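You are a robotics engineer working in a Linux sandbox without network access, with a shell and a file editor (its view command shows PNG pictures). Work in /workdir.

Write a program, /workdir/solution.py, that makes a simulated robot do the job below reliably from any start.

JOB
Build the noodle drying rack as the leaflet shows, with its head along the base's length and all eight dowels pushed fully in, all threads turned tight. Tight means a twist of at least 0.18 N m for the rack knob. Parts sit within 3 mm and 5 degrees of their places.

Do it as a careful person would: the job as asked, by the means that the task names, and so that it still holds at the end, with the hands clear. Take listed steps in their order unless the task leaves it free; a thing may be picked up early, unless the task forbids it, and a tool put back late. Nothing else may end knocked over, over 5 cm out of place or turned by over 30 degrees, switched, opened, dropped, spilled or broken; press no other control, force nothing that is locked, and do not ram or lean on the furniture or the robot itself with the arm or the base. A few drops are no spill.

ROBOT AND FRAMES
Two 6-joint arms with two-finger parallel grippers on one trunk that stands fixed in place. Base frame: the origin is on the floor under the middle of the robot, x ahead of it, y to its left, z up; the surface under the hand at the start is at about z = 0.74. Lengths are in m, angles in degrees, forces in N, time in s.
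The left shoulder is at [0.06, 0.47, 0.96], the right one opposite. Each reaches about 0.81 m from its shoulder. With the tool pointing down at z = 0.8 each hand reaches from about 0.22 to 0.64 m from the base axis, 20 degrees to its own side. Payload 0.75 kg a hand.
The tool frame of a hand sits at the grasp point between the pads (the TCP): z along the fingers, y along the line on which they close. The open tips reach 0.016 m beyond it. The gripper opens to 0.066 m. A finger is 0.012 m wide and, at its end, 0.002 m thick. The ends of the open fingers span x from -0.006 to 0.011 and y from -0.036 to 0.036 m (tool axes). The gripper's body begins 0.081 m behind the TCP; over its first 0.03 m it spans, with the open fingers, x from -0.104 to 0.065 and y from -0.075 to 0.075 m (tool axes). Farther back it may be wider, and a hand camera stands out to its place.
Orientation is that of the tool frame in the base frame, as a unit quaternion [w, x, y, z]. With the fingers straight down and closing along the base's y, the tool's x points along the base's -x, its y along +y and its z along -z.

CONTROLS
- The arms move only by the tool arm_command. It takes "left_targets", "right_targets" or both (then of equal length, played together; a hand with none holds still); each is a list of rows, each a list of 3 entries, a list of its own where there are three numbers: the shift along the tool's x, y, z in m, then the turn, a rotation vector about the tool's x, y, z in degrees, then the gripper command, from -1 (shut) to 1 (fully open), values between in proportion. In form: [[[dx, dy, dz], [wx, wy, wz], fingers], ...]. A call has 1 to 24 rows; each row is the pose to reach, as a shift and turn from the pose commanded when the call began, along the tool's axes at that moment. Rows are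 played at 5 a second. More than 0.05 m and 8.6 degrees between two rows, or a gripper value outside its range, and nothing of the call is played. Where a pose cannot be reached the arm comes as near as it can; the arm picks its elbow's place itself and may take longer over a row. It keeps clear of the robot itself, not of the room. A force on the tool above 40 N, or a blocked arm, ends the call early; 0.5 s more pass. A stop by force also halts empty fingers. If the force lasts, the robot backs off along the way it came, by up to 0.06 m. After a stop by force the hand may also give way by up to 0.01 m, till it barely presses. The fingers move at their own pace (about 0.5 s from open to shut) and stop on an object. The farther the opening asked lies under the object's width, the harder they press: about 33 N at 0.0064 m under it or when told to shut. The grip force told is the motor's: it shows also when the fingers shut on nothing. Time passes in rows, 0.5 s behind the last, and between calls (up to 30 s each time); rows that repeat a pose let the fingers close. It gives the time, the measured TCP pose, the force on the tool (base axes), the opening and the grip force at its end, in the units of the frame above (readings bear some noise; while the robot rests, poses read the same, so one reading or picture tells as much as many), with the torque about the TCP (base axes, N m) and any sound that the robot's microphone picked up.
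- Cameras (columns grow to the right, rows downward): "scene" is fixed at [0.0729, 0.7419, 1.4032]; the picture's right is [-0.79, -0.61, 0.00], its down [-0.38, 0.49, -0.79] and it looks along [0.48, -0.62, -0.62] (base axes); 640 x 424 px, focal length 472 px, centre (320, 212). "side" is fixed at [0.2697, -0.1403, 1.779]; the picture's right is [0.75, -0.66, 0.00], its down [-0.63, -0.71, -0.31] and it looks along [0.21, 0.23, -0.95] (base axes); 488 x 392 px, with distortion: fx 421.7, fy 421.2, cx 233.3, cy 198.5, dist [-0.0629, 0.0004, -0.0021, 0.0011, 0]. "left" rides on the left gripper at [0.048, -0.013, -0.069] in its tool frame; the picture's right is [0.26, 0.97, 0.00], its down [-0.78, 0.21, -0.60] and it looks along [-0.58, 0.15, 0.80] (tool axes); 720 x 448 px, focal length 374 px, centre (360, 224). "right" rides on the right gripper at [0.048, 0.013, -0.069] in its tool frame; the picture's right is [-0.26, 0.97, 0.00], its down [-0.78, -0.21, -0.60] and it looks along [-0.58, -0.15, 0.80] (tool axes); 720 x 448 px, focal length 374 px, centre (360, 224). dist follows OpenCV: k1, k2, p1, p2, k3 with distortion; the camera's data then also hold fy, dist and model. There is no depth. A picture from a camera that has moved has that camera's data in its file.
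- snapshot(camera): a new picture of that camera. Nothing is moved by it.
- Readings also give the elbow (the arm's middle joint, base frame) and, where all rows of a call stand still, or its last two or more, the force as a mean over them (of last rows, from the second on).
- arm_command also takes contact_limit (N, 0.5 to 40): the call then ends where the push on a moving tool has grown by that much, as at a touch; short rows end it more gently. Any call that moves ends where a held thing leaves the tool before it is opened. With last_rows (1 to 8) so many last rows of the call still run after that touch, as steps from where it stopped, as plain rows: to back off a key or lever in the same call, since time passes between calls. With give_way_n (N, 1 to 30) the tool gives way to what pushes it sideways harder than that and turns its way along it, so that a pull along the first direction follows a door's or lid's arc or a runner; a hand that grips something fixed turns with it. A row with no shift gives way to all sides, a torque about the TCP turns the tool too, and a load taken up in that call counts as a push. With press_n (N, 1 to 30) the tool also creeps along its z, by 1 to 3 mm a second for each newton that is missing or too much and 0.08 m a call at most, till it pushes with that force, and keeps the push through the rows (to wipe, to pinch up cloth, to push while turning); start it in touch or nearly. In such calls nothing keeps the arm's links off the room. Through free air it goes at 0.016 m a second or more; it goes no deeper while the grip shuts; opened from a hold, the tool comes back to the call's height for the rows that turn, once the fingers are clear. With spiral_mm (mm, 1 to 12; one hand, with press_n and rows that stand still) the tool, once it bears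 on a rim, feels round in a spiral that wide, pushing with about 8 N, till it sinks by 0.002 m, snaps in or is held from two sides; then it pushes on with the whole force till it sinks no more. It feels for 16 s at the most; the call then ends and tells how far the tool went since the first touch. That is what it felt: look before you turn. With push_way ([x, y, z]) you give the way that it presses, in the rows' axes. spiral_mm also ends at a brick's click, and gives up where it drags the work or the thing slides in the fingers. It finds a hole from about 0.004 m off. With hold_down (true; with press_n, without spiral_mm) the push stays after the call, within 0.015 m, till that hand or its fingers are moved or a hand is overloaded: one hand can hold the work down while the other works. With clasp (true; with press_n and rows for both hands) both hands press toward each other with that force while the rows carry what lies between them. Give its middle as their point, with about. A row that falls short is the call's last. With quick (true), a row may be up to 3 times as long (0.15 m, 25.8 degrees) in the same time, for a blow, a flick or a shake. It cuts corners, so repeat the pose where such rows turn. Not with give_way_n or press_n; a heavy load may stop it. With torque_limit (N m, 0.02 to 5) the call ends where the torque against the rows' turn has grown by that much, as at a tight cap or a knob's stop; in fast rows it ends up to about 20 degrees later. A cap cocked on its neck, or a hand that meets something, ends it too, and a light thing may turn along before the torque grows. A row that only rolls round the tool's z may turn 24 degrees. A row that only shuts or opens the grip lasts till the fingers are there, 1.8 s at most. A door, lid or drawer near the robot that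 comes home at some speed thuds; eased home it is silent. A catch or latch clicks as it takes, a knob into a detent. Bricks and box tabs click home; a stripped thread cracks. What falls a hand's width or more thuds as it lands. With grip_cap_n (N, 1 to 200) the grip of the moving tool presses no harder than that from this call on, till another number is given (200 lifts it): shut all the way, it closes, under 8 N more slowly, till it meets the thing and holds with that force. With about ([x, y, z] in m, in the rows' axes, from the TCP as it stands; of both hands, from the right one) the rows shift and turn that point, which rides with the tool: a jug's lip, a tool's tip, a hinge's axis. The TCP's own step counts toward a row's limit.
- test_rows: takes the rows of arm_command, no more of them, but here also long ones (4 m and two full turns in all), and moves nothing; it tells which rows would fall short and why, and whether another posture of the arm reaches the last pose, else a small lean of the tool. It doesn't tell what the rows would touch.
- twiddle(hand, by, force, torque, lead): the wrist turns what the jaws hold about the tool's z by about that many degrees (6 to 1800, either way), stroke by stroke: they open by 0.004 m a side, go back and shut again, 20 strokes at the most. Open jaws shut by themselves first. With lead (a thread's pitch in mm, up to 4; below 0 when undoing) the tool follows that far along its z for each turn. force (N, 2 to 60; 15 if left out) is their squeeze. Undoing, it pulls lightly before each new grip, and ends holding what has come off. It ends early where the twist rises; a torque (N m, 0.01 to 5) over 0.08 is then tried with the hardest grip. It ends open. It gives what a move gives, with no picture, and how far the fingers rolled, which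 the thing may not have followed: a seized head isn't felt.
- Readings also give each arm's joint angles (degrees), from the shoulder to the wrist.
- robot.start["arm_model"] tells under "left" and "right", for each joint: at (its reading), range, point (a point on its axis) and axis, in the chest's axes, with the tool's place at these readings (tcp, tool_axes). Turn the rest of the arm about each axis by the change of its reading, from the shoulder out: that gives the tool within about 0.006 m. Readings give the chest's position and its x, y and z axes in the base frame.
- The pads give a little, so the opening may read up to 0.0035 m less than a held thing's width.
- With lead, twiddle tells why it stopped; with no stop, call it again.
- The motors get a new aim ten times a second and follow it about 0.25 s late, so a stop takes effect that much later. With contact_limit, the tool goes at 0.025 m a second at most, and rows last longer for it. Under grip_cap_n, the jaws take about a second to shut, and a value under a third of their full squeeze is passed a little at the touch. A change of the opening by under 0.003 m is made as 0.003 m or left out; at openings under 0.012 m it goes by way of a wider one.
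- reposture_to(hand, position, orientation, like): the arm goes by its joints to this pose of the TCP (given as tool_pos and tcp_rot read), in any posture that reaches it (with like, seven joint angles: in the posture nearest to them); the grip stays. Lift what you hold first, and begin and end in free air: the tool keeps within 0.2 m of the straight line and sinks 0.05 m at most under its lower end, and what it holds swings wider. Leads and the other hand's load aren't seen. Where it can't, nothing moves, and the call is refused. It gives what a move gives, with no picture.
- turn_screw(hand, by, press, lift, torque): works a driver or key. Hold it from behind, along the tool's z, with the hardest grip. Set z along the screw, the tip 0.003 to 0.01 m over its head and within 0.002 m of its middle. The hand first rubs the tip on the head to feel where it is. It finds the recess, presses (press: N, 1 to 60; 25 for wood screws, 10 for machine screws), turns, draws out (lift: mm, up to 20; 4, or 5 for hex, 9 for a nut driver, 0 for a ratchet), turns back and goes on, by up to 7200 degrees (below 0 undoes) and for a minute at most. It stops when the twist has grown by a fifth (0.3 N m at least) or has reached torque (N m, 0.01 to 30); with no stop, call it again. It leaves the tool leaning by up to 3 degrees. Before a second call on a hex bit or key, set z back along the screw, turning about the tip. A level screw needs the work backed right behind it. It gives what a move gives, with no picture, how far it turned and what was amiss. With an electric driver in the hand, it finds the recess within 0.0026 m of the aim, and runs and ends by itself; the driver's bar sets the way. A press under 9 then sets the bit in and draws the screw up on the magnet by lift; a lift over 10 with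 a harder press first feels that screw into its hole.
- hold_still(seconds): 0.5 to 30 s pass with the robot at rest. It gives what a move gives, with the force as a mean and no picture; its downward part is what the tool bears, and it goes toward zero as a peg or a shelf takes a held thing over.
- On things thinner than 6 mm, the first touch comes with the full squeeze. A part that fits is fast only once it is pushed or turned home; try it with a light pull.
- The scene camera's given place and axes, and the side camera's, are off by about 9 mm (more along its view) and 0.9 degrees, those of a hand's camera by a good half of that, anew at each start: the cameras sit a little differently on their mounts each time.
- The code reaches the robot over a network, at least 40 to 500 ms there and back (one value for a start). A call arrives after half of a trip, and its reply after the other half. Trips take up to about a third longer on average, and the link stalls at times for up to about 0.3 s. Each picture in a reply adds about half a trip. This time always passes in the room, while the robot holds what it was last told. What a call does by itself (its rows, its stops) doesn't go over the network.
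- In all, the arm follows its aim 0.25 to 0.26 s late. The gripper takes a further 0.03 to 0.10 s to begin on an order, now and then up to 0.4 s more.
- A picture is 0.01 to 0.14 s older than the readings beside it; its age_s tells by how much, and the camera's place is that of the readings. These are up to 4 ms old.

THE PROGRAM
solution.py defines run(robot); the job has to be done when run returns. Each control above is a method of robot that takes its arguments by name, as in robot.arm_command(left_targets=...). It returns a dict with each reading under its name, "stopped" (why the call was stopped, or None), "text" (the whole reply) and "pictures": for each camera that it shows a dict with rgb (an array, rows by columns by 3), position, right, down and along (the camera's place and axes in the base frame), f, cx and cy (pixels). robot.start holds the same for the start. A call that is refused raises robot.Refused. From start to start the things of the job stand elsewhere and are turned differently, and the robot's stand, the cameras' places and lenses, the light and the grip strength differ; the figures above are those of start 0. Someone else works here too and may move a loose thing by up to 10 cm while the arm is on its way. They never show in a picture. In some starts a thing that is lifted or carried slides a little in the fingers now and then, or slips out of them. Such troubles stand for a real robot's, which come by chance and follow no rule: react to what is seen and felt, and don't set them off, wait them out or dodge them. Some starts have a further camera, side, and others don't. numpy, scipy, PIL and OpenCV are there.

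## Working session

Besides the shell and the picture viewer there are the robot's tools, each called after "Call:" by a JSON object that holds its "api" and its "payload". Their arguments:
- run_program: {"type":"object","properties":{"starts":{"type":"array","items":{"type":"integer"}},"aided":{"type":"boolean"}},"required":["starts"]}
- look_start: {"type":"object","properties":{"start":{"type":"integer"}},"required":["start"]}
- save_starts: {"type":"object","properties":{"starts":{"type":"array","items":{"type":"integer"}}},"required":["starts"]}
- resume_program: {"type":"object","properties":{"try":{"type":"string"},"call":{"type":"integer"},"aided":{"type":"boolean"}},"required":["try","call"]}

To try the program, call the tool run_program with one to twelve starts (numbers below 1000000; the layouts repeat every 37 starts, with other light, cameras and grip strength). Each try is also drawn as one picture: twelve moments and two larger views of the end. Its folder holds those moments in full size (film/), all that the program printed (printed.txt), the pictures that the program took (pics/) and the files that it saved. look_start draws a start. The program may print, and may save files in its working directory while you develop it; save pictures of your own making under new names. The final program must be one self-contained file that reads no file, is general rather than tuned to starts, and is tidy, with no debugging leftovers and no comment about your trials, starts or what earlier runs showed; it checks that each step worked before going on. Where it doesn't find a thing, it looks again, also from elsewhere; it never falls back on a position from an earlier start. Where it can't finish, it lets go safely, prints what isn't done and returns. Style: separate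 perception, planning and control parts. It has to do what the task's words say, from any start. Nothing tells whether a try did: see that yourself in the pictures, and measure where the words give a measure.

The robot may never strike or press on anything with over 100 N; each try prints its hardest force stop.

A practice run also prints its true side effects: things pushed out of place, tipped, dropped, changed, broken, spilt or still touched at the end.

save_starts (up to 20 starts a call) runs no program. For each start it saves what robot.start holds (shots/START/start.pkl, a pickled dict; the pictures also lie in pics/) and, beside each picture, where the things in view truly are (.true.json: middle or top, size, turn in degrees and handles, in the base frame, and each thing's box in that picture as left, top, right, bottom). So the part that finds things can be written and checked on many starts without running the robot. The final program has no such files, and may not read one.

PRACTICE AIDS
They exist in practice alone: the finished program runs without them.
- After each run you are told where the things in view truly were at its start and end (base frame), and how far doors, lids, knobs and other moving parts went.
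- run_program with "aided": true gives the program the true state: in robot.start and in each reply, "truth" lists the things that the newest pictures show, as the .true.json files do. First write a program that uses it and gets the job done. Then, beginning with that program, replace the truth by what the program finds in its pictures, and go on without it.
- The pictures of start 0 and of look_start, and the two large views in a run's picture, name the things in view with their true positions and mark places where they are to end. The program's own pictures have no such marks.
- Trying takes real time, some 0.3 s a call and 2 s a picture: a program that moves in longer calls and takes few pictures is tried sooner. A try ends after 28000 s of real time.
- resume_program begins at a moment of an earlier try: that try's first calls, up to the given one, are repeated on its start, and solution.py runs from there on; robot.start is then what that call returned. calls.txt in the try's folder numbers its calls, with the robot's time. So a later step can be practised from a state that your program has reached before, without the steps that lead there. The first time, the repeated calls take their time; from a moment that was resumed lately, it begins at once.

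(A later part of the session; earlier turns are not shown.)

```bash
cd /workdir && ls -la . dev dev/src 2>/dev/null | head -120 && cat dev/b.sh
```

```text
.:
total 48
drwxr-xr-x  8 agent agent  4096 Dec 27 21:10 .
drwxr-xr-x 22 root  root   4096 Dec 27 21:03 ..
drwxr-xr-x  3 agent agent  4096 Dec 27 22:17 dev
drwxr-xr-x  2 agent agent  4096 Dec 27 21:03 pics
drwxr-xr-x 24 agent agent  4096 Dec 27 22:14 runs
drwxr-xr-x 39 agent agent  4096 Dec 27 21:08 shots
-rw-r--r--  1 agent agent 15862 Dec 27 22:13 solution.py
drwxr-xr-x  3 agent agent  4096 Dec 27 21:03 start0
drwxr-xr-x  2 agent agent  4096 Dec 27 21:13 v

dev:
total 506212
drwxr-xr-x 3 agent agent      4096 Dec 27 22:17 .
drwxr-xr-x 8 agent agent      4096 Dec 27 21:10 ..
-rw-r--r-- 1 agent agent       107 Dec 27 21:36 b.sh
-rw-r--r-- 1 agent agent      1759 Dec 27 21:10 base.py
-rw-r--r-- 1 agent agent      1590 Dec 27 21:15 bot.py
-rw-r--r-- 1 agent agent    389225 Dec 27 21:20 cal0.pkl
-rw-r--r-- 1 agent agent      1284 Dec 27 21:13 col.py
-rw-r--r-- 1 agent agent      2277 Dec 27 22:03 devhead.py
-rw-r--r-- 1 agent agent       527 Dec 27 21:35 dl.py
-rw-r--r-- 1 agent agent      1075 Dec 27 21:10 e1.py
-rw-r--r-- 1 agent agent      1389 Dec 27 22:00 e10.py
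-rw-r--r-- 1 agent agent      1200 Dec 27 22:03 e11.py
-rw-r--r-- 1 agent agent      1133 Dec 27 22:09 e12.py
-rw-r--r-- 1 agent agent      1286 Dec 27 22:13 e13.py
-rw-r--r-- 1 agent agent      1659 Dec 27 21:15 e2.py
-rw-r--r-- 1 agent agent      1217 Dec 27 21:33 e3.py
-rw-r--r-- 1 agent agent       940 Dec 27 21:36 e4.py
-rw-r--r-- 1 agent agent       582 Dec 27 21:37 e5.py
-rw-r--r-- 1 agent agent       700 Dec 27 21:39 e6.py
-rw-r--r-- 1 agent agent       808 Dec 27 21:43 e7.py
-rw-r--r-- 1 agent agent      1113 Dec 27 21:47 e8.py
-rw-r--r-- 1 agent agent       942 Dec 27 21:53 e9.py
-rw-r--r-- 1 agent agent      2089 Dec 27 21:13 kin.py
-rw-r--r-- 1 agent agent     17803 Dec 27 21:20 lib0.py
-rw-r--r-- 1 agent agent       333 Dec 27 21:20 models0.py
-rw-r--r-- 1 agent agent       933 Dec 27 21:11 mont.py
drwxr-xr-x 2 agent agent      4096 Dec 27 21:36 src
-rw-r--r-- 1 agent agent      1839 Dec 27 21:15 t1.py
-rw-r--r-- 1 agent agent       408 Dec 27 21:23 t10.py
-rw-r--r-- 1 agent agent      1378 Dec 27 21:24 t11.py
-rw-r--r-- 1 agent agent      1995 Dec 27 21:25 t12.py
-rw-r--r-- 1 agent agent      1260 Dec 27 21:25 t13.py
-rw-r--r-- 1 agent agent      1011 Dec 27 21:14 t2.py
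-rw-r--r-- 1 agent agent      1070 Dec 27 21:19 t3.py
-rw-r--r-- 1 agent agent       976 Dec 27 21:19 t4.py
-rw-r--r-- 1 agent agent      1742 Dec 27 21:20 t5.py
-rw-r--r-- 1 agent agent       837 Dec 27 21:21 t6.py
-rw-r--r-- 1 agent agent       750 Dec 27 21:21 t7.py
-rw-r--r-- 1 agent agent       651 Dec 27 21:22 t8.py
-rw-r--r-- 1 agent agent      4343 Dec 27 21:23 t9.py
-rw-r--r-- 1 agent agent       681 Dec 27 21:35 u1.py
-rw-r--r-- 1 agent agent       968 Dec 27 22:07 u2.py
-rw-r--r-- 1 agent agent      1168 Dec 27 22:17 u3.py
-rw-r--r-- 1 agent agent       405 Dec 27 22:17 u4.py
-rw-r--r-- 1 agent agent      1210 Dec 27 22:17 u5.py
-rw-r--r-- 1 agent agent     12032 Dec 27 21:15 vis0.py
-rw-r--r-- 1 agent agent 517746098 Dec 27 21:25 vv.pkl
-rw-r--r-- 1 agent agent       415 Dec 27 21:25 x0.pkl

dev/src:
total 24
drwxr-xr-x 2 agent agent 4096 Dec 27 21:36 .
drwxr-xr-x 3 agent agent 4096 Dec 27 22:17 ..
-rw-r--r-- 1 agent agent 2492 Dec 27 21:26 a_geometry.py
-rw-r--r-- 1 agent agent 3078 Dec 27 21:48 d_kinematics.py
-rw-r--r-- 1 agent agent 6729 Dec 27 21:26 f_control.py
cd /workdir/dev; cat src/a_geometry.py src/d_kinematics.py src/f_control.py devhead.py $1 > ../solution.py
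```

```bash
cd /workdir/dev && cat src/a_geometry.py src/d_kinematics.py
```

```text
"""Builds the noodle drying rack: post into base, head onto post, knob, eight dowels."""
import cv2
import numpy as np
from scipy.optimize import least_squares
from scipy.spatial.transform import Rotation

# ======================================================================== geometry

EX, EY, EZ = np.eye(3)
TABLE_Z = 0.74
SIDES = {'left': 1, 'right': -1}


class Trouble(Exception):
    """A step did not work out."""


def unit(v):
    v = np.asarray(v, float)
    return v / np.maximum(np.linalg.norm(v, axis=-1, keepdims=True), 1e-12)


def norm(v):
    return float(np.linalg.norm(v))


def wrap(angle, period=360.0):
    return (angle + period / 2) % period - period / 2


def rot(vector):
    """Rotation matrix of a rotation vector in degrees."""
    return Rotation.from_rotvec(np.asarray(vector, float), degrees=True).as_matrix()


def rotvec(matrix):
    return Rotation.from_matrix(matrix).as_rotvec(degrees=True)


def spin(axis, degrees):
    """Rotation matrix about a coordinate axis (0, 1 or 2)."""
    c, s = np.cos(np.radians(degrees)), np.sin(np.radians(degrees))
    i, j = (axis + 1) % 3, (axis + 2) % 3
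    R = np.eye(3)
    R[i, i], R[i, j], R[j, i], R[j, j] = c, -s, s, c
    return R


def pose(R=None, p=(0, 0, 0)):
    T = np.eye(4)
    if R is not None:
        T[:3, :3] = R
    T[:3, 3] = p
    return T


def inv(T):
    return pose(T[:3, :3].T, -T[:3, :3].T @ T[:3, 3])


def apply(T, points):
    return np.asarray(points, float) @ T[:3, :3].T + T[:3, 3]


def shifted(T, by):
    return pose(T[:3, :3], T[:3, 3] + by)


def nudged(T, x):
    """T shifted by x[:3] and turned about its origin by x[3:] (degrees), in its parent's axes."""
    return pose(rot(x[3:]) @ T[:3, :3], T[:3, 3] + x[:3])


def difference(T, T0):
    """The x for which nudged(T0, x) is T."""
    return np.r_[T[:3, 3] - T0[:3, 3], rotvec(T[:3, :3] @ T0[:3, :3].T)]


def flat(x, y, yaw, z=TABLE_Z):
    return pose(spin(2, yaw), (x, y, z))


def bearing(v):
    return float(np.degrees(np.arctan2(v[1], v[0])))


def yaw_of(T):
    return bearing(T[:3, 0])


def angle_between(a, b):
    return float(np.degrees(np.arccos(np.clip(unit(a) @ unit(b), -1, 1))))


def hand_axes(heading, tilt, lean=0.0):
    """Tool axes with the camera facing `heading`, the fingers raised by `tilt` from straight
    down toward that heading, and the whole leant about the level line of the heading."""
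    return spin(2, heading) @ spin(0, lean) @ spin(1, -tilt) @ np.diag([-1.0, 1.0, -1.0])


# ======================================================================== planning: kinematics

class Kinematics:
    """A six-joint arm with a spherical wrist, measured from the robot's arm model."""
    USED = [0, 1, 3, 4, 5, 6]

    def __init__(self, start, side):
        model = start['arm_model'][side]
        chest = np.array(start['chest position'])
        points = np.array(model['point'])[self.USED] + chest
        upper = points[2] - points[1]
        self.shoulder = points[1]
        self.sense = np.sign(model['axis'][0][2])
        self.upper, self.fore = norm(upper), norm(points[4] - points[2])
        self.hand = norm(np.array(model['tcp']) + chest - points[4])
        ahead = spin(2, self.sense * model['at'][0]) @ EX
        self.crank = np.degrees(np.arctan2(upper @ ahead, upper[2])) - model['at'][1]
        self.limits = np.array(model['range'])[self.USED]
        self.limits[2, 0] = 17.0

    def chain(self, q):
        """The tool's pose, the elbow and the wrist."""
        waist = spin(2, self.sense * q[0])
        elbow = self.shoulder + self.upper * (waist @ spin(1, q[1] + self.crank))[:, 2]
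        R = waist @ spin(1, q[1] + q[2])
        wrist = elbow + self.fore * R[:, 2]
        R = R @ spin(2, self.sense * q[3]) @ spin(1, q[4]) @ spin(2, self.sense * q[5])
        return pose(R, wrist + self.hand * R[:, 2]), elbow, wrist

    def forward(self, q):
        return self.chain(q)[0]

    def inverse(self, T, near=None):
        """Joint angles for a tool pose, with the wrist as `near` has it; None if too far."""
        w = T[:3, 3] - self.hand * T[:3, 2] - self.shoulder
        c = (w @ w - self.upper ** 2 - self.fore ** 2) / (2 * self.upper * self.fore)
        if abs(c) > 1:
            return None
        bend = np.arccos(c)
        lift = np.arctan2(np.hypot(w[0], w[1]), w[2]) - np.arctan2(
            self.fore * np.sin(bend), self.upper + self.fore * c)
        q = np.array([self.sense * bearing(w), np.degrees(lift) - self.crank,
                      np.degrees(bend) + self.crank, 0, 0, 0])
        M = (spin(2, self.sense * q[0]) @ spin(1, q[1] + q[2])).T @ T[:3, :3]
        q[3] = self.sense * bearing(M[:2, 2])
        q[4] = np.degrees(np.arccos(np.clip(M[2, 2], -1, 1)))
        q[5] = self.sense * bearing(M[2, :2] * [-1, 1])
        if near is None:
            return q
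        both = np.array([q, q * [1, 1, 1, 1, -1, 1] + [0, 0, 0, 180, 0, 180]])
        both[:, [3, 5]] = near[[3, 5]] + wrap(both[:, [3, 5]] - near[[3, 5]])
        return both[np.abs(both - near).sum(1).argmin()]

    def room(self, q):
        """Degrees left to the nearest joint limit or to a straight wrist."""
        if q is None:
            return -np.inf
        return float(min((q - self.limits[:, 0]).min(), (self.limits[:, 1] - q).min()))

    def overhang(self, q):
        """A measure of the weight that the shoulder bears."""
        T, elbow, wrist = self.chain(q)
        out = spin(2, self.sense * q[0]) @ EX
        return float((0.85 * elbow + 0.95 * wrist + 0.45 * T[:3, 3] - 2.25 * self.shoulder) @ out)
```

```bash
cd /workdir/dev && cat src/f_control.py devhead.py
```

```text
# ======================================================================== control

CAMERA_MOUNT = {'left': pose(rot([-31.161, -23.981, 72.430]), [0.0479, -0.0127, -0.0693]),
                'right': pose(rot([-25.673, -33.408, 100.795]), [0.0479, 0.0127, -0.0693])}
FULL_GAP = 0.066


class Link:
    """Passes calls to the robot and keeps its latest readings."""

    def __init__(self, robot):
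        self.robot = robot
        self.readings = robot.start

    def call(self, name, **arguments):
        reply = getattr(self.robot, name)(**arguments)
        if 'left_tool_pos' in reply:
            self.readings = reply
        return reply

    def picture(self, camera):
        return self.call('snapshot', camera=camera)['pictures'][camera]


class Arm:
    """One arm. Joint angles and poses are the calibrated ones unless they are called motor
    angles. Each joint has a dead band of friction, so the command leads it by that much."""
    DEAD_BAND = np.array([0.18, 1.0, 0.55, 0.18, 0.27, 0.27])
    SAG = 2.0

    def __init__(self, link, side):
        self.link, self.side, self.sign = link, side, SIDES[side]
        start = link.readings
        self.kin = Kinematics(start, side)
        self.offsets = np.zeros(6)
        self.mount = CAMERA_MOUNT[side]
        self.aim = self.motors()
        self.edges = np.array([-self.DEAD_BAND, self.DEAD_BAND])
        self.edges[:, 1] += 1.1
        self.opening = FULL_GAP
        self.camera_slip = start['pictures'][side]['position'] - (self.read_pose() @ self.mount)[:3, 3]

    def reading(self, name):
        return self.link.readings[f'{self.side}_{name}']

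    def read_pose(self):
        w, x, y, z = self.reading('tcp_rot')
        return pose(Rotation.from_quat([x, y, z, w]).as_matrix(), self.reading('tool_pos'))

    def motors(self, T=None):
        told = np.array(self.reading('joint angles'))[Kinematics.USED]
        q = self.kin.inverse(self.read_pose() if T is None else T, told)
        return told if q is None or abs(told[4]) < 3 else q

    def joints(self):
        return self.motors() + self.offsets

    def tool(self):
        return self.kin.forward(self.joints())

    def gap(self):
        return self.reading('finger_gap')

    def force(self):
        return np.array(self.reading('contact_force'))

    def solve(self, T, near=None):
        q = self.kin.inverse(T, self.joints() if near is None else near)
        if q is None or self.kin.room(q - self.offsets) < 1:
            raise Trouble(f'the {self.side} arm cannot reach a pose it needs')
        return q

    def lead(self, q, way):
        """How far the command must lie off the joints for them to move `way` (-1 to 1 each)."""
        lead = self.edges.mean(0) + way * (self.edges[1] - self.edges[0]) / 2
        lead[1] -= self.SAG * self.kin.overhang(q)
        return lead

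    def rows(self, aims):
        """Rows of arm_command for motor aims."""
        origin = inv(self.kin.forward(self.aim))
        fingers = float(np.clip(2 * self.opening / FULL_GAP - 1, -1, 1))
        steps = [origin @ self.kin.forward(a) for a in aims]
        return [[D[:3, 3].tolist(), rotvec(D[:3, :3]).tolist(), fingers] for D in steps]

    def spaced(self, aims):
        """The aims, with more between them where a row would be too long."""
        out, last = [], self.aim
        for aim in aims:
            d = difference(self.kin.forward(aim), self.kin.forward(last))
            n = int(max(norm(d[:3]) / 0.045, norm(d[3:]) / 7.8, np.abs(aim - last).max() / 12)) + 1
            out += [last + (aim - last) * (i + 1) / n for i in range(n)]
            last = aim
        return out

    def send(self, aims, **options):
        """Plays motor aims; returns the last reply."""
        aims = self.spaced(aims)
        for i in range(0, len(aims), 24):
            part = aims[i:i + 24]
            reply = self.link.call('arm_command', **{f'{self.side}_targets': self.rows(part)}, **options)
            self.aim = part[-1]
            if reply['stopped']:
                self.resync()
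                break
        return reply

    def resync(self):
        """After the robot has changed its own aim, takes that to lie amid the dead band."""
        self.aim = self.motors() + self.lead(self.joints(), 0)

    def plan_aims(self, path):
        last, way, aims = self.joints(), np.zeros(6), []
        for q in path:
            moved = np.abs(q - last) > 0.03
            way = np.where(moved, np.sign(q - last), way)
            last = np.where(moved, q, last)
            aims.append(q - self.offsets + self.lead(q, way))
        return aims, way

    def follow(self, path, learn=True, **options):
        """Follows joint angles, then eases the command so that the joints rest there."""
        before = self.joints()
        aims, way = self.plan_aims(path)
        goal = path[-1]
        ease = goal - self.offsets + self.lead(goal, 0.3 * way)
        reply = self.send(aims + [aims[-1]] * 3 + [ease], **options)
        if learn and not reply['stopped']:
            short = np.clip(goal - self.joints(), -1.5, 1.5)
            shared = np.where(np.abs(goal - before) > 3, 0.8, 0.3)
            for j in np.flatnonzero(way):
                side = int(way[j] > 0)
                self.edges[side, j] += 0.9 * short[j]
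                self.edges[1 - side, j] += shared[j] * short[j]
            half = np.clip((self.edges[1] - self.edges[0]) / 2, 0.4 * self.DEAD_BAND, 2 * self.DEAD_BAND)
            self.edges = self.edges.mean(0) + np.array([-half, half])
        return reply

    def straight(self, T, step=0.02, start=None):
        """Joint angles along the straight way to a pose."""
        q = self.joints() if start is None else start
        here = self.kin.forward(q)
        d = difference(T, here)
        n = int(max(norm(d[:3]) / step, norm(d[3:]) / min(6, 300 * step))) + 1
        path = []
        for i in range(n):
            q = self.solve(nudged(here, d * (i + 1) / n), q)
            path.append(q)
        return path

    def glide(self, T, step=0.02, **options):
        return self.follow(self.straight(T, step), **options)

    def settle(self, T, within=0.0006, point=(0, 0, 0), tries=4):
        """Small moves till a point of the hand lies where the pose puts it; returns the miss."""
        for attempt in range(tries + 1):
            now = self.tool()
            miss = norm(apply(now, point) - apply(T, point))
            if attempt == tries or (miss < within and norm(difference(T, now)[3:]) < 0.5):
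                return miss
            self.follow([self.solve(T)])

    def set_opening(self, opening, rows=3, **options):
        self.opening = opening
        return self.send([self.aim] * rows, **options)


import pickle
np.set_printoptions(precision=2,suppress=True,linewidth=200)
LOG=[]
_call=Link.call
def _logged(self,name,**a):
    r=_call(self,name,**a)
    LOG.append((name,a,{k:v for k,v in r.items() if k!='pictures'}))
    return r
Link.call=_logged
def truth(link,name):
    for _,_,r in LOG[::-1]+[(0,0,link.robot.start)]:
        if 'truth' in r:
            t=[x for x in r['truth'] if x['name']==name]
            if t: return t
def brief(r):
    keep=[l for l in r['text'].split('\n') if not any(l.startswith(k) for k in('t:','left_','right_','chest','left joints','right joints','truth'))]
    return f"t={r.get('t')} stopped={r['stopped']} "+' | '.join(keep)[:600]
OFF=np.array([.004,.004,0])
def arms(robot):
    if robot.start['t']>0:
        s0=pickle.load(open('/workdir/shots/0/start.pkl','rb')); robot.start['arm_model']=s0['arm_model']; robot.start['pictures']=s0['pictures']
    link=Link(robot); L,R=Arm(link,'left'),Arm(link,'right')
    x=pickle.load(open('/workdir/dev/x0.pkl','rb')); L.offsets=x[:6]; R.offsets=x[15:21]
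    if robot.start['t']>0:
        for a in(L,R):
            a.resync(); a.opening=0 if a.reading('grip_force')>5 else a.gap()
    return link,L,R
def travel(a,q,**o):
    q0=a.joints(); n=int(np.abs(q-q0).max()/5)+1
    return a.follow([q0+(q-q0)*(i+1)/n for i in range(n)],**o)
def show(link,tag,a,T,names,cam='side',r=None):
    link.picture(cam)
    s=[(t['centre'],t['yaw'],t['tilt']) for n in names for t in truth(link,n)]
    print(len(LOG),tag,difference(a.tool(),T)[:3]*1000,difference(a.tool(),T)[3:],'F',a.force(),a.reading('ft_torque'),a.gap(),a.reading('grip_force'),*s,brief(r) if r else '')
def lookat(p,eye,side):
    z=unit(np.array(p)-eye); h=bearing(z); t=np.degrees(np.arccos(-z[2]))
    R=hand_axes(h,t-22); return pose(R,np.array(eye)-R@CAMERA_MOUNT[side][:3,3])
def tpos(link,name,cam,i=0):
    link.picture(cam); t=truth(link,name)[i]; return np.array(t['centre']),t['yaw']
def both(L,R,TL,TR,step=.002,hold=3,**o):
    al,_=L.plan_aims(L.straight(TL,step)); ar,_=R.plan_aims(R.straight(TR,step)); n=max(len(al),len(ar))+hold
    al+=[al[-1]]*(n-len(al)); ar+=[ar[-1]]*(n-len(ar))
    r=L.link.call('arm_command',left_targets=L.rows(al),right_targets=R.rows(ar),**o); L.aim=al[-1]; R.aim=ar[-1]
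    return r
```

```bash
cd /workdir/dev && cat vis0.py models0.py
```

```text
import cv2
TABLE,ROBOT,PINE,WALNUT,RED,OTHER=range(6)
def sig(x): return 1/(1+np.exp(-np.clip(x,-30,30)))
def materials(rgb):
    "soft membership of each material, from white-balanced colour"
    L=np.log(rgb+8); a=L[...,0]-L[...,1]; b=L[...,1]-L[...,2]; v=rgb.max(-1)
    green=sig((0.15*(b-0.22)-0.02-a)/0.015)*sig((b-0.1)/0.02)*sig((v-36)/4)
    red=sig((a-b-0.25)/0.04)
    wood=sig((a-0.165)/0.015)*(1-red)*sig((b-0.2)/0.02)
    robot=sig((55-v)/5)*sig((0.15-a)/0.02)*(1-green)
    return np.stack([green,robot,wood,wood,red],-1)
class View:
    def __init__(s,pic):
        rgb=pic['rgb']; s.f=pic['f']; s.c=np.array([pic['cx'],pic['cy']])-0.5
        if 'dist' in pic:
            K=np.array([[s.f,0,s.c[0]],[0,pic['fy'],s.c[1]],[0,0,1]]); K2=K.copy(); K2[1,1]=s.f
            rgb=cv2.undistort(rgb,K,np.array(pic['dist'],float),None,K2)
        s.raw=rgb
        R=Rot.from_matrix(np.c_[pic['right'],pic['down'],pic['along']]).as_matrix()
        s.T=pose(R,pic['position'])
        im=rgb.astype(np.float32)
        sm=cv2.blur(im,(5,5))[::4,::4].reshape(-1,3); L=np.log(sm+8)
        a=L[:,0]-L[:,1]; b=L[:,1]-L[:,2]
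        g=(a<-0.03)&(b>0.11)&(sm[:,1]>60)
        if g.sum()>300:
            im=(im+8)*np.exp([-0.125-np.median(a[g]),0,np.median(b[g])-0.22]).astype(np.float32)-8
        s.rgb=np.maximum(im,0); s.h,s.w=im.shape[:2]
    def project(s,X,T=None):
        T=s.T if T is None else T
        Y=(X-T[:3,3])@T[:3,:3]
        return s.c+s.f*Y[...,:2]/np.maximum(Y[...,2:],1e-4)
    def rays(s,uv,T=None):
        T=s.T if T is None else T
        uv=np.asarray(uv,float)
        return np.concatenate([(uv-s.c)/s.f,np.ones(uv.shape[:-1]+(1,))],-1)@T[:3,:3].T
    def sample(s,uv,img=None):
        uv=uv.astype(np.float32)
        return cv2.remap(s.rgb if img is None else img,uv[...,0],uv[...,1],cv2.INTER_LINEAR,borderMode=cv2.BORDER_REPLICATE)
OUTLINE,TUBE,HOLE=range(3)
class Shape:
    def __init__(s,step=0.004):
        s.step=step; s.rows=[]; s.solids=[]
    def add(s,P,D,n1,n2,r,kind,mat,w=1):
        n=len(P); B=lambda v,k:np.broadcast_to(np.asarray(v,float),(n,k))
        s.rows.append(np.c_[P,B(D,3),B(n1,3),B(n2,3),B([r,kind,mat,w],4)]); s.E=np.vstack(s.rows)
    def line(s,a,b,*args,step=None):
        a=np.asarray(a,float);b=np.asarray(b,float); n=max(2,int(np.linalg.norm(b-a)/(step or s.step)))
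        s.add(a+np.outer((np.arange(n)+0.5)/n,b-a),unit(b-a),*args)
    def box(s,c,size,mat,r=0.0,skip=None,step=None):
        c=np.asarray(c,float); h=np.array(size)/2; I=np.eye(3)
        s.solids.append((np.r_[I,-I],np.r_[c+h,h-c],mat))
        for k in range(3):
            i,j=(k+1)%3,(k+2)%3
            for a in(-1,1):
                for b in(-1,1):
                    n1,n2=a*I[i],b*I[j]
                    if skip is not None and max(n1@skip,n2@skip)>0.5: continue
                    m=c+n1*(h[i]-r)+n2*(h[j]-r); e=I[k]*(h[k]-0.001)
                    s.line(m-e,m+e,n1,n2,r,OUTLINE,mat,step=step)
        return s
    def ring(s,axis,n):
        u=unit(np.cross(axis,np.roll(np.abs(axis),1))); v=np.cross(axis,u); t=np.arange(n)*2*np.pi/n
        return np.outer(np.cos(t),u)+np.outer(np.sin(t),v)
    def rod(s,a,b,rad,mat,r=0.0,ends=(1,1),step=None,n=16):
        a=np.asarray(a,float);b=np.asarray(b,float); d=unit(b-a); N=s.ring(d,12)
        s.solids.append((np.r_[N,[d,-d]],np.r_[N@a+rad*0.98,d@b,-d@a],mat))
        s.line(a+d*0.001,b-d*0.001,d,d,rad,TUBE,mat,step=step); N=s.ring(d,n)
        for use,p,o in((ends[0],a,-d),(ends[1],b,d)):
            if use: s.add(p-o*r+N*(rad-r),np.cross(d,N),o,N,r,OUTLINE,mat)
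        return s
    def bore(s,c,axis,rad,mat):
        axis=np.asarray(axis,float); N=s.ring(axis,20)
        s.add(c+N*rad,np.cross(axis,N),axis,-N,0,HOLE,mat); return s
    def mortise(s,c,axis,side,mat):
        axis=np.asarray(axis,float)
        for n in s.ring(axis,4):
            e=np.cross(axis,n)*(side/2-0.0015); m=c+n*side/2
            s.line(m-e,m+e,axis,-n,0,HOLE,mat,step=0.002)
        return s
    def cast(s,o,d):
        "distance along each ray to the nearest solid, and its material"
        best=np.full(len(d),np.inf); mat=np.full(len(d),-1)
        for N,off,m in s.solids:
            den=d@N.T; den=np.where(np.abs(den)<1e-9,1e-9,den); t=(off-N@o)/den
            t0=np.where(den<0,t,-np.inf).max(1); t1=np.where(den>0,t,np.inf).min(1)
            hit=(t0<t1)&(t0>0)&(t0<best); best[hit]=t0[hit]; mat[hit]=m
        return best,mat
def xf(T,P): return P@T[:3,:3].T+T[:3,3]
def nrm(V): return V/np.maximum(np.linalg.norm(V,axis=-1,keepdims=True),1e-12)
def cast(scene,o,d):
    best=np.full(len(d),np.inf); mat=np.full(len(d),-1)
    for sh,T in scene:
        t,m=sh.cast((o-T[:3,3])@T[:3,:3],d@T[:3,:3]); k=t<best; best[k]=t[k]; mat[k]=m[k]
    return best,mat
def visible_edges(view,Tc,shape,T,scene,m=-3):
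    E=shape.E; o=Tc[:3,3]; R=T[:3,:3]
    P=xf(T,E[:,:3]); D=E[:,3:6]@R.T; n1=E[:,6:9]@R.T; n2=E[:,9:12]@R.T; r=E[:,12]; kind=E[:,13]
    v=nrm(o-P); f1=(n1*v).sum(1); f2=(n2*v).sum(1); side=nrm(np.cross(D,v))
    tube=kind==TUBE; hole=kind==HOLE
    rim=(f1*f2<0)&~hole&~tube
    crease=(f1>0.12)&(f2>0.12)&~hole&~tube
    out=np.where(hole[:,None],n2,n1+n2); side*=np.where((side*out).sum(1)<0,-1,1)[:,None]
    P0=P; P=P+r[:,None]*np.where(crease[:,None],nrm(n1+n2),side)
    keep=rim|crease|tube|(hole&(f1>0.25))
    idx=np.r_[np.flatnonzero(keep),np.flatnonzero(tube)]
    P=np.r_[P[keep],(2*P0-P)[tube]]; side=np.r_[side[keep],-side[tube]]; D=D[idx]
    uv=view.project(P,Tc); z=(P-o)@Tc[:3,2]
    t=view.project(P+D*1e-4,Tc)-uv; fore=np.linalg.norm(t,axis=1)*z/view.f/1e-4; t=nrm(t)
    n=np.c_[-t[:,1],t[:,0]]; n*=np.sign((n*(view.project(P+side*1e-4,Tc)-uv)).sum(1))[:,None]
    ok=(z>0.02)&(uv[:,0]>-m)&(uv[:,0]<view.w-1+m)&(uv[:,1]>-m)&(uv[:,1]<view.h-1+m)&(fore>0.15)
    idx,P,uv,n,z,fore=idx[ok],P[ok],uv[ok],n[ok],z[ok],fore[ok]
    tout,mout=cast(scene,o,view.rays(uv+2.5*n,Tc)); t0,_=cast(scene,o,view.rays(uv+0.5*n,Tc))
    ok=(t0>z-0.004-r[idx]*0.5)
    plain=crease[idx]|(mout==E[idx,14])
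    mat=E[idx,14]
    mode=np.select([hole[idx],plain,(mat==PINE)&(mout==WALNUT),(mat==WALNUT)&(mout==PINE)],[2,1,2,3],0)
    return P[ok],uv[ok],n[ok],mode[ok],E[idx[ok],14].astype(int),E[idx[ok],15]
def find_edges(view,uv,n,mode,mat,reach):
    "offset along n of the best edge near each point, and how sure that is"
    step=max(1.0,reach/12); m=int(np.ceil(reach/step))+4
    s=np.arange(-m,m+1)*step; t=np.c_[-n[:,1],n[:,0]]
    G=uv[:,None]+s[None,:,None]*n[:,None]
    prof=sum(view.sample(G+k*t[:,None]) for k in(-1.5,0,1.5))/3
    M=materials(prof); N=np.arange(len(uv))
    own=M[N,:,mat]; wood=M[...,PINE]
    own=np.where((mat==ROBOT)[:,None],own,own); bot=np.where((mat==ROBOT)[:,None],0,M[...,ROBOT])
    inner=lambda A:(A[:,1:-7]+A[:,2:-6])/2
    outer=lambda A:(A[:,6:-2]+A[:,7:-1])/2
    L=np.log(prof+8); Y=L.mean(-1); dL=L[:,5:-3]-L[:,3:-5]; dY=dL.mean(-1)
    grad=np.sqrt(dY**2+6*(dL[...,0]-dL[...,1])**2+2*(dL[...,1]-dL[...,2])**2)
    gs=grad/(grad+0.12)
    free=1-np.maximum(outer(bot),inner(bot))
    s0=np.clip(inner(own)-outer(own),0,1)*free*gs
    s1=inner(wood)*outer(wood)*gs*np.clip(np.abs(outer(Y)-inner(Y))/0.15,0,1)*(reach<=4)
    s2=inner(wood)*np.clip((inner(Y)-outer(Y))/0.25,0,1)*gs*(dY<0)*(1-0.5*outer(bot))
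    s3=inner(wood)*np.clip((outer(Y)-inner(Y))/0.25,0,1)*gs*(dY>0)
    score=np.choose(mode[:,None],[s0,s1,s2,s3]); x=s[4:-4]
    k=(score*np.exp(-0.5*(x/reach)**2)).argmax(1); conf=score[N,k]; off=x[k]
    fine=np.arange(-8,9)*0.5*step
    G=uv[:,None]+(off[:,None]+fine)[...,None]*n[:,None]
    prof=sum(view.sample(G+k*t[:,None]) for k in(-1.5,0,1.5))/3
    dc=nrm(prof[:,12:15].mean(1)-prof[:,2:5].mean(1))
    g=((prof[:,2:]-prof[:,:-2])*dc[:,None]).sum(-1)
    j=g[:,4:-4].argmax(1)+4
    W=np.clip(g-0.5*g[N,j][:,None],0,None)*(np.abs(np.arange(15)-j[:,None])<=3)
    off=off+(W*fine[1:-1]).sum(1)/np.maximum(W.sum(1),1e-6)
    return off,conf
def nudge(T,x):
    "shift and turn (radians) along the frame's parent axes, about the frame's origin"
    return pose(Rot.from_rotvec(x[3:]).as_matrix()@T[:3,:3],T[:3,3]+x[:3])
def gap(T,T0): return np.r_[T[:3,3]-T0[:3,3],Rot.from_matrix(T[:3,:3]@T0[:3,:3].T).as_rotvec()]
def info(mm,deg): return np.diag(1/np.r_[np.broadcast_to(mm,3)/1000,np.radians(np.broadcast_to(deg,3))]**2)
def fit(view,cam,bodies,reaches=(24,24,12,12,6,4,3,3),extra=(),start=None):
    "cam: (T, information); bodies: [(shape, T, information)]"
    T0=[cam[0]]+[b[1] for b in bodies]; Ts=list(start or T0); I=[cam[1]]+[b[2] for b in bodies]; n=len(Ts)
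    for reach in reaches:
        scene=[(b[0],T) for b,T in zip(bodies,Ts[1:])]+list(extra); obs=[]
        for i,b in enumerate(bodies,1):
            P,uv,nv,mode,mat,w=visible_edges(view,Ts[0],b[0],Ts[i],scene)
            if not len(P): continue
            off,conf=find_edges(view,uv,nv,mode,mat,reach)
            obs.append((i,xf(inv(Ts[i]),P),uv+nv*off[:,None],nv,w*np.clip((conf-0.15)/0.4,0,1)*np.where(mode==1,0.4,1),mode))
        for it in range(4):
            H=np.zeros((6*n,6*n)); g=np.zeros(6*n); res=[]
            for i in range(n):
                k=slice(6*i,6*i+6); H[k,k]+=I[i]; g[k]-=I[i]@gap(Ts[i],T0[i])
            scale=max(0.7,reach/(3+it)); Tc=Ts[0]
            for i,Pl,m,nv,w,mode in obs:
                P=xf(Ts[i],Pl); Y=xf(inv(Tc),P); z=Y[:,2:]
                r=((m-view.project(P,Tc))*nv).sum(1)
                a=np.c_[nv,-(nv*Y[:,:2]).sum(1,keepdims=True)/z]*view.f/z@Tc[:3,:3].T
                J=np.zeros((len(r),6*n)); J[:,:6]=-np.c_[a,np.cross(P-Tc[:3,3],a)]; J[:,6*i:6*i+6]=np.c_[a,np.cross(P-Ts[i][:3,3],a)]
                ww=w/(1+(r/scale)**2)**2/(2*scale)**2
                H+=J.T@(J*ww[:,None]); g+=J.T@(ww*r); res.append((i,view.project(P,Tc),m,r,w,mode))
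            x=np.linalg.solve(H,g)
            Ts=[nudge(T,x[6*i:6*i+6]) for i,T in enumerate(Ts)]
    return Ts,res,np.linalg.inv(H)
def draw(view,res,scale=2):
    im=cv2.resize(view.raw[:,:,::-1],None,fx=scale,fy=scale,interpolation=cv2.INTER_CUBIC)
    for i,uv,m,r,w,mode in res:
        for p,q,ww,md,rr in zip(uv,m,w,mode,r):
            c=(255,0,0) if ww<0.1 else (0,0,255) if abs(rr)>1.5 else [(0,255,0),(0,255,255),(255,255,0),(255,0,255)][md]
            cv2.circle(im,tuple(((p+0.5)*scale*16-8).astype(int)),16,c,-1,cv2.LINE_AA,4)
    return im
def planar(c,yaw): return pose(rotv([0,0,yaw]),c)

def coarse_maps(view):
    if not hasattr(view,'maps'):
        sm=cv2.GaussianBlur(cv2.resize(view.rgb,None,fx=.5,fy=.5,interpolation=cv2.INTER_AREA),(0,0),0.6)
        M=materials(sm); Y=np.log(sm+8).mean(-1)
        view.maps=cv2.GaussianBlur(np.dstack([M[...,TABLE],M[...,PINE],M[...,RED],Y]).astype(np.float32),(0,0),0.8)
    return view.maps
def edge_score(view,uv,n,mode,mat,d=3.5):
    "uv: K x N x 2"
    maps=coarse_maps(view)
    A=view.sample((uv-d*n)/2-.25,maps); B=view.sample((uv+d*n)/2-.25,maps)
    red=mat==RED
    a=np.where(red,A[...,2],A[...,1]); b=np.where(red,B[...,2],B[...,1]); dY=np.clip((A[...,3]-B[...,3])/0.4,-1,1)
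    s=np.where(mode==0,a*(0.25*(1-b)+0.75*B[...,0]),a*b*np.where(mode==2,dY,np.where(mode==3,-dY,0)))-0.5*A[...,0]
    inside=(uv[...,0]>0)&(uv[...,0]<view.w)&(uv[...,1]>0)&(uv[...,1]<view.h)
    return (s*inside).sum(-1)
def aim(view,Tc,scene,span=9,roll=6,margin=0):
    "turn of the camera that lays the outlines best over the picture"
    for span,step,roll,rstep,d in((span,0.75,roll,3,5),(1,0.25,2,1,2.5)):
        parts=[visible_edges(view,Tc,sh,T,scene,100) for sh,T in scene]
        P,uv,n,mode,mat,w=[np.concatenate(x) for x in zip(*parts)]
        k=np.flatnonzero(mode!=1); k=k[::max(1,len(k)//150)]
        Y=xf(inv(Tc),P[k]).astype(np.float32); g=np.arange(-span,span+.01,step)
        W=np.stack(np.meshgrid(g,g,np.arange(-roll,roll+.01,rstep)),-1).reshape(-1,3)
        Rs=rotv(W).astype(np.float32); Z=Y@Rs
        sc=edge_score(view,view.c+view.f*Z[...,:2]/np.maximum(Z[...,2:],1e-3),n[k],mode[k],mat[k],d)/len(k)
        Tc=Tc@pose(rotv(W[np.argmax(sc-1e-4*(W**2).sum(1))]),[0,0,0])
    return Tc
BASE=Shape().box([0,0,.0016],[.16,.2,.0308],PINE).mortise([0,0,.017],[0,0,1],.0228,PINE)
HEAD=Shape().box([0,0,0],[.052,.212,.03],WALNUT).mortise([0,0,.015],[0,0,1],.0184,WALNUT)
for y in(-.088,-.036,.036,.088):
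    for x in(-1,1): HEAD.bore([x*.026,y,0],[x,0,0],.0061,WALNUT)
DOWEL=Shape().rod([-.08,0,0],[.08,0,0],.006,PINE,0.001)
```

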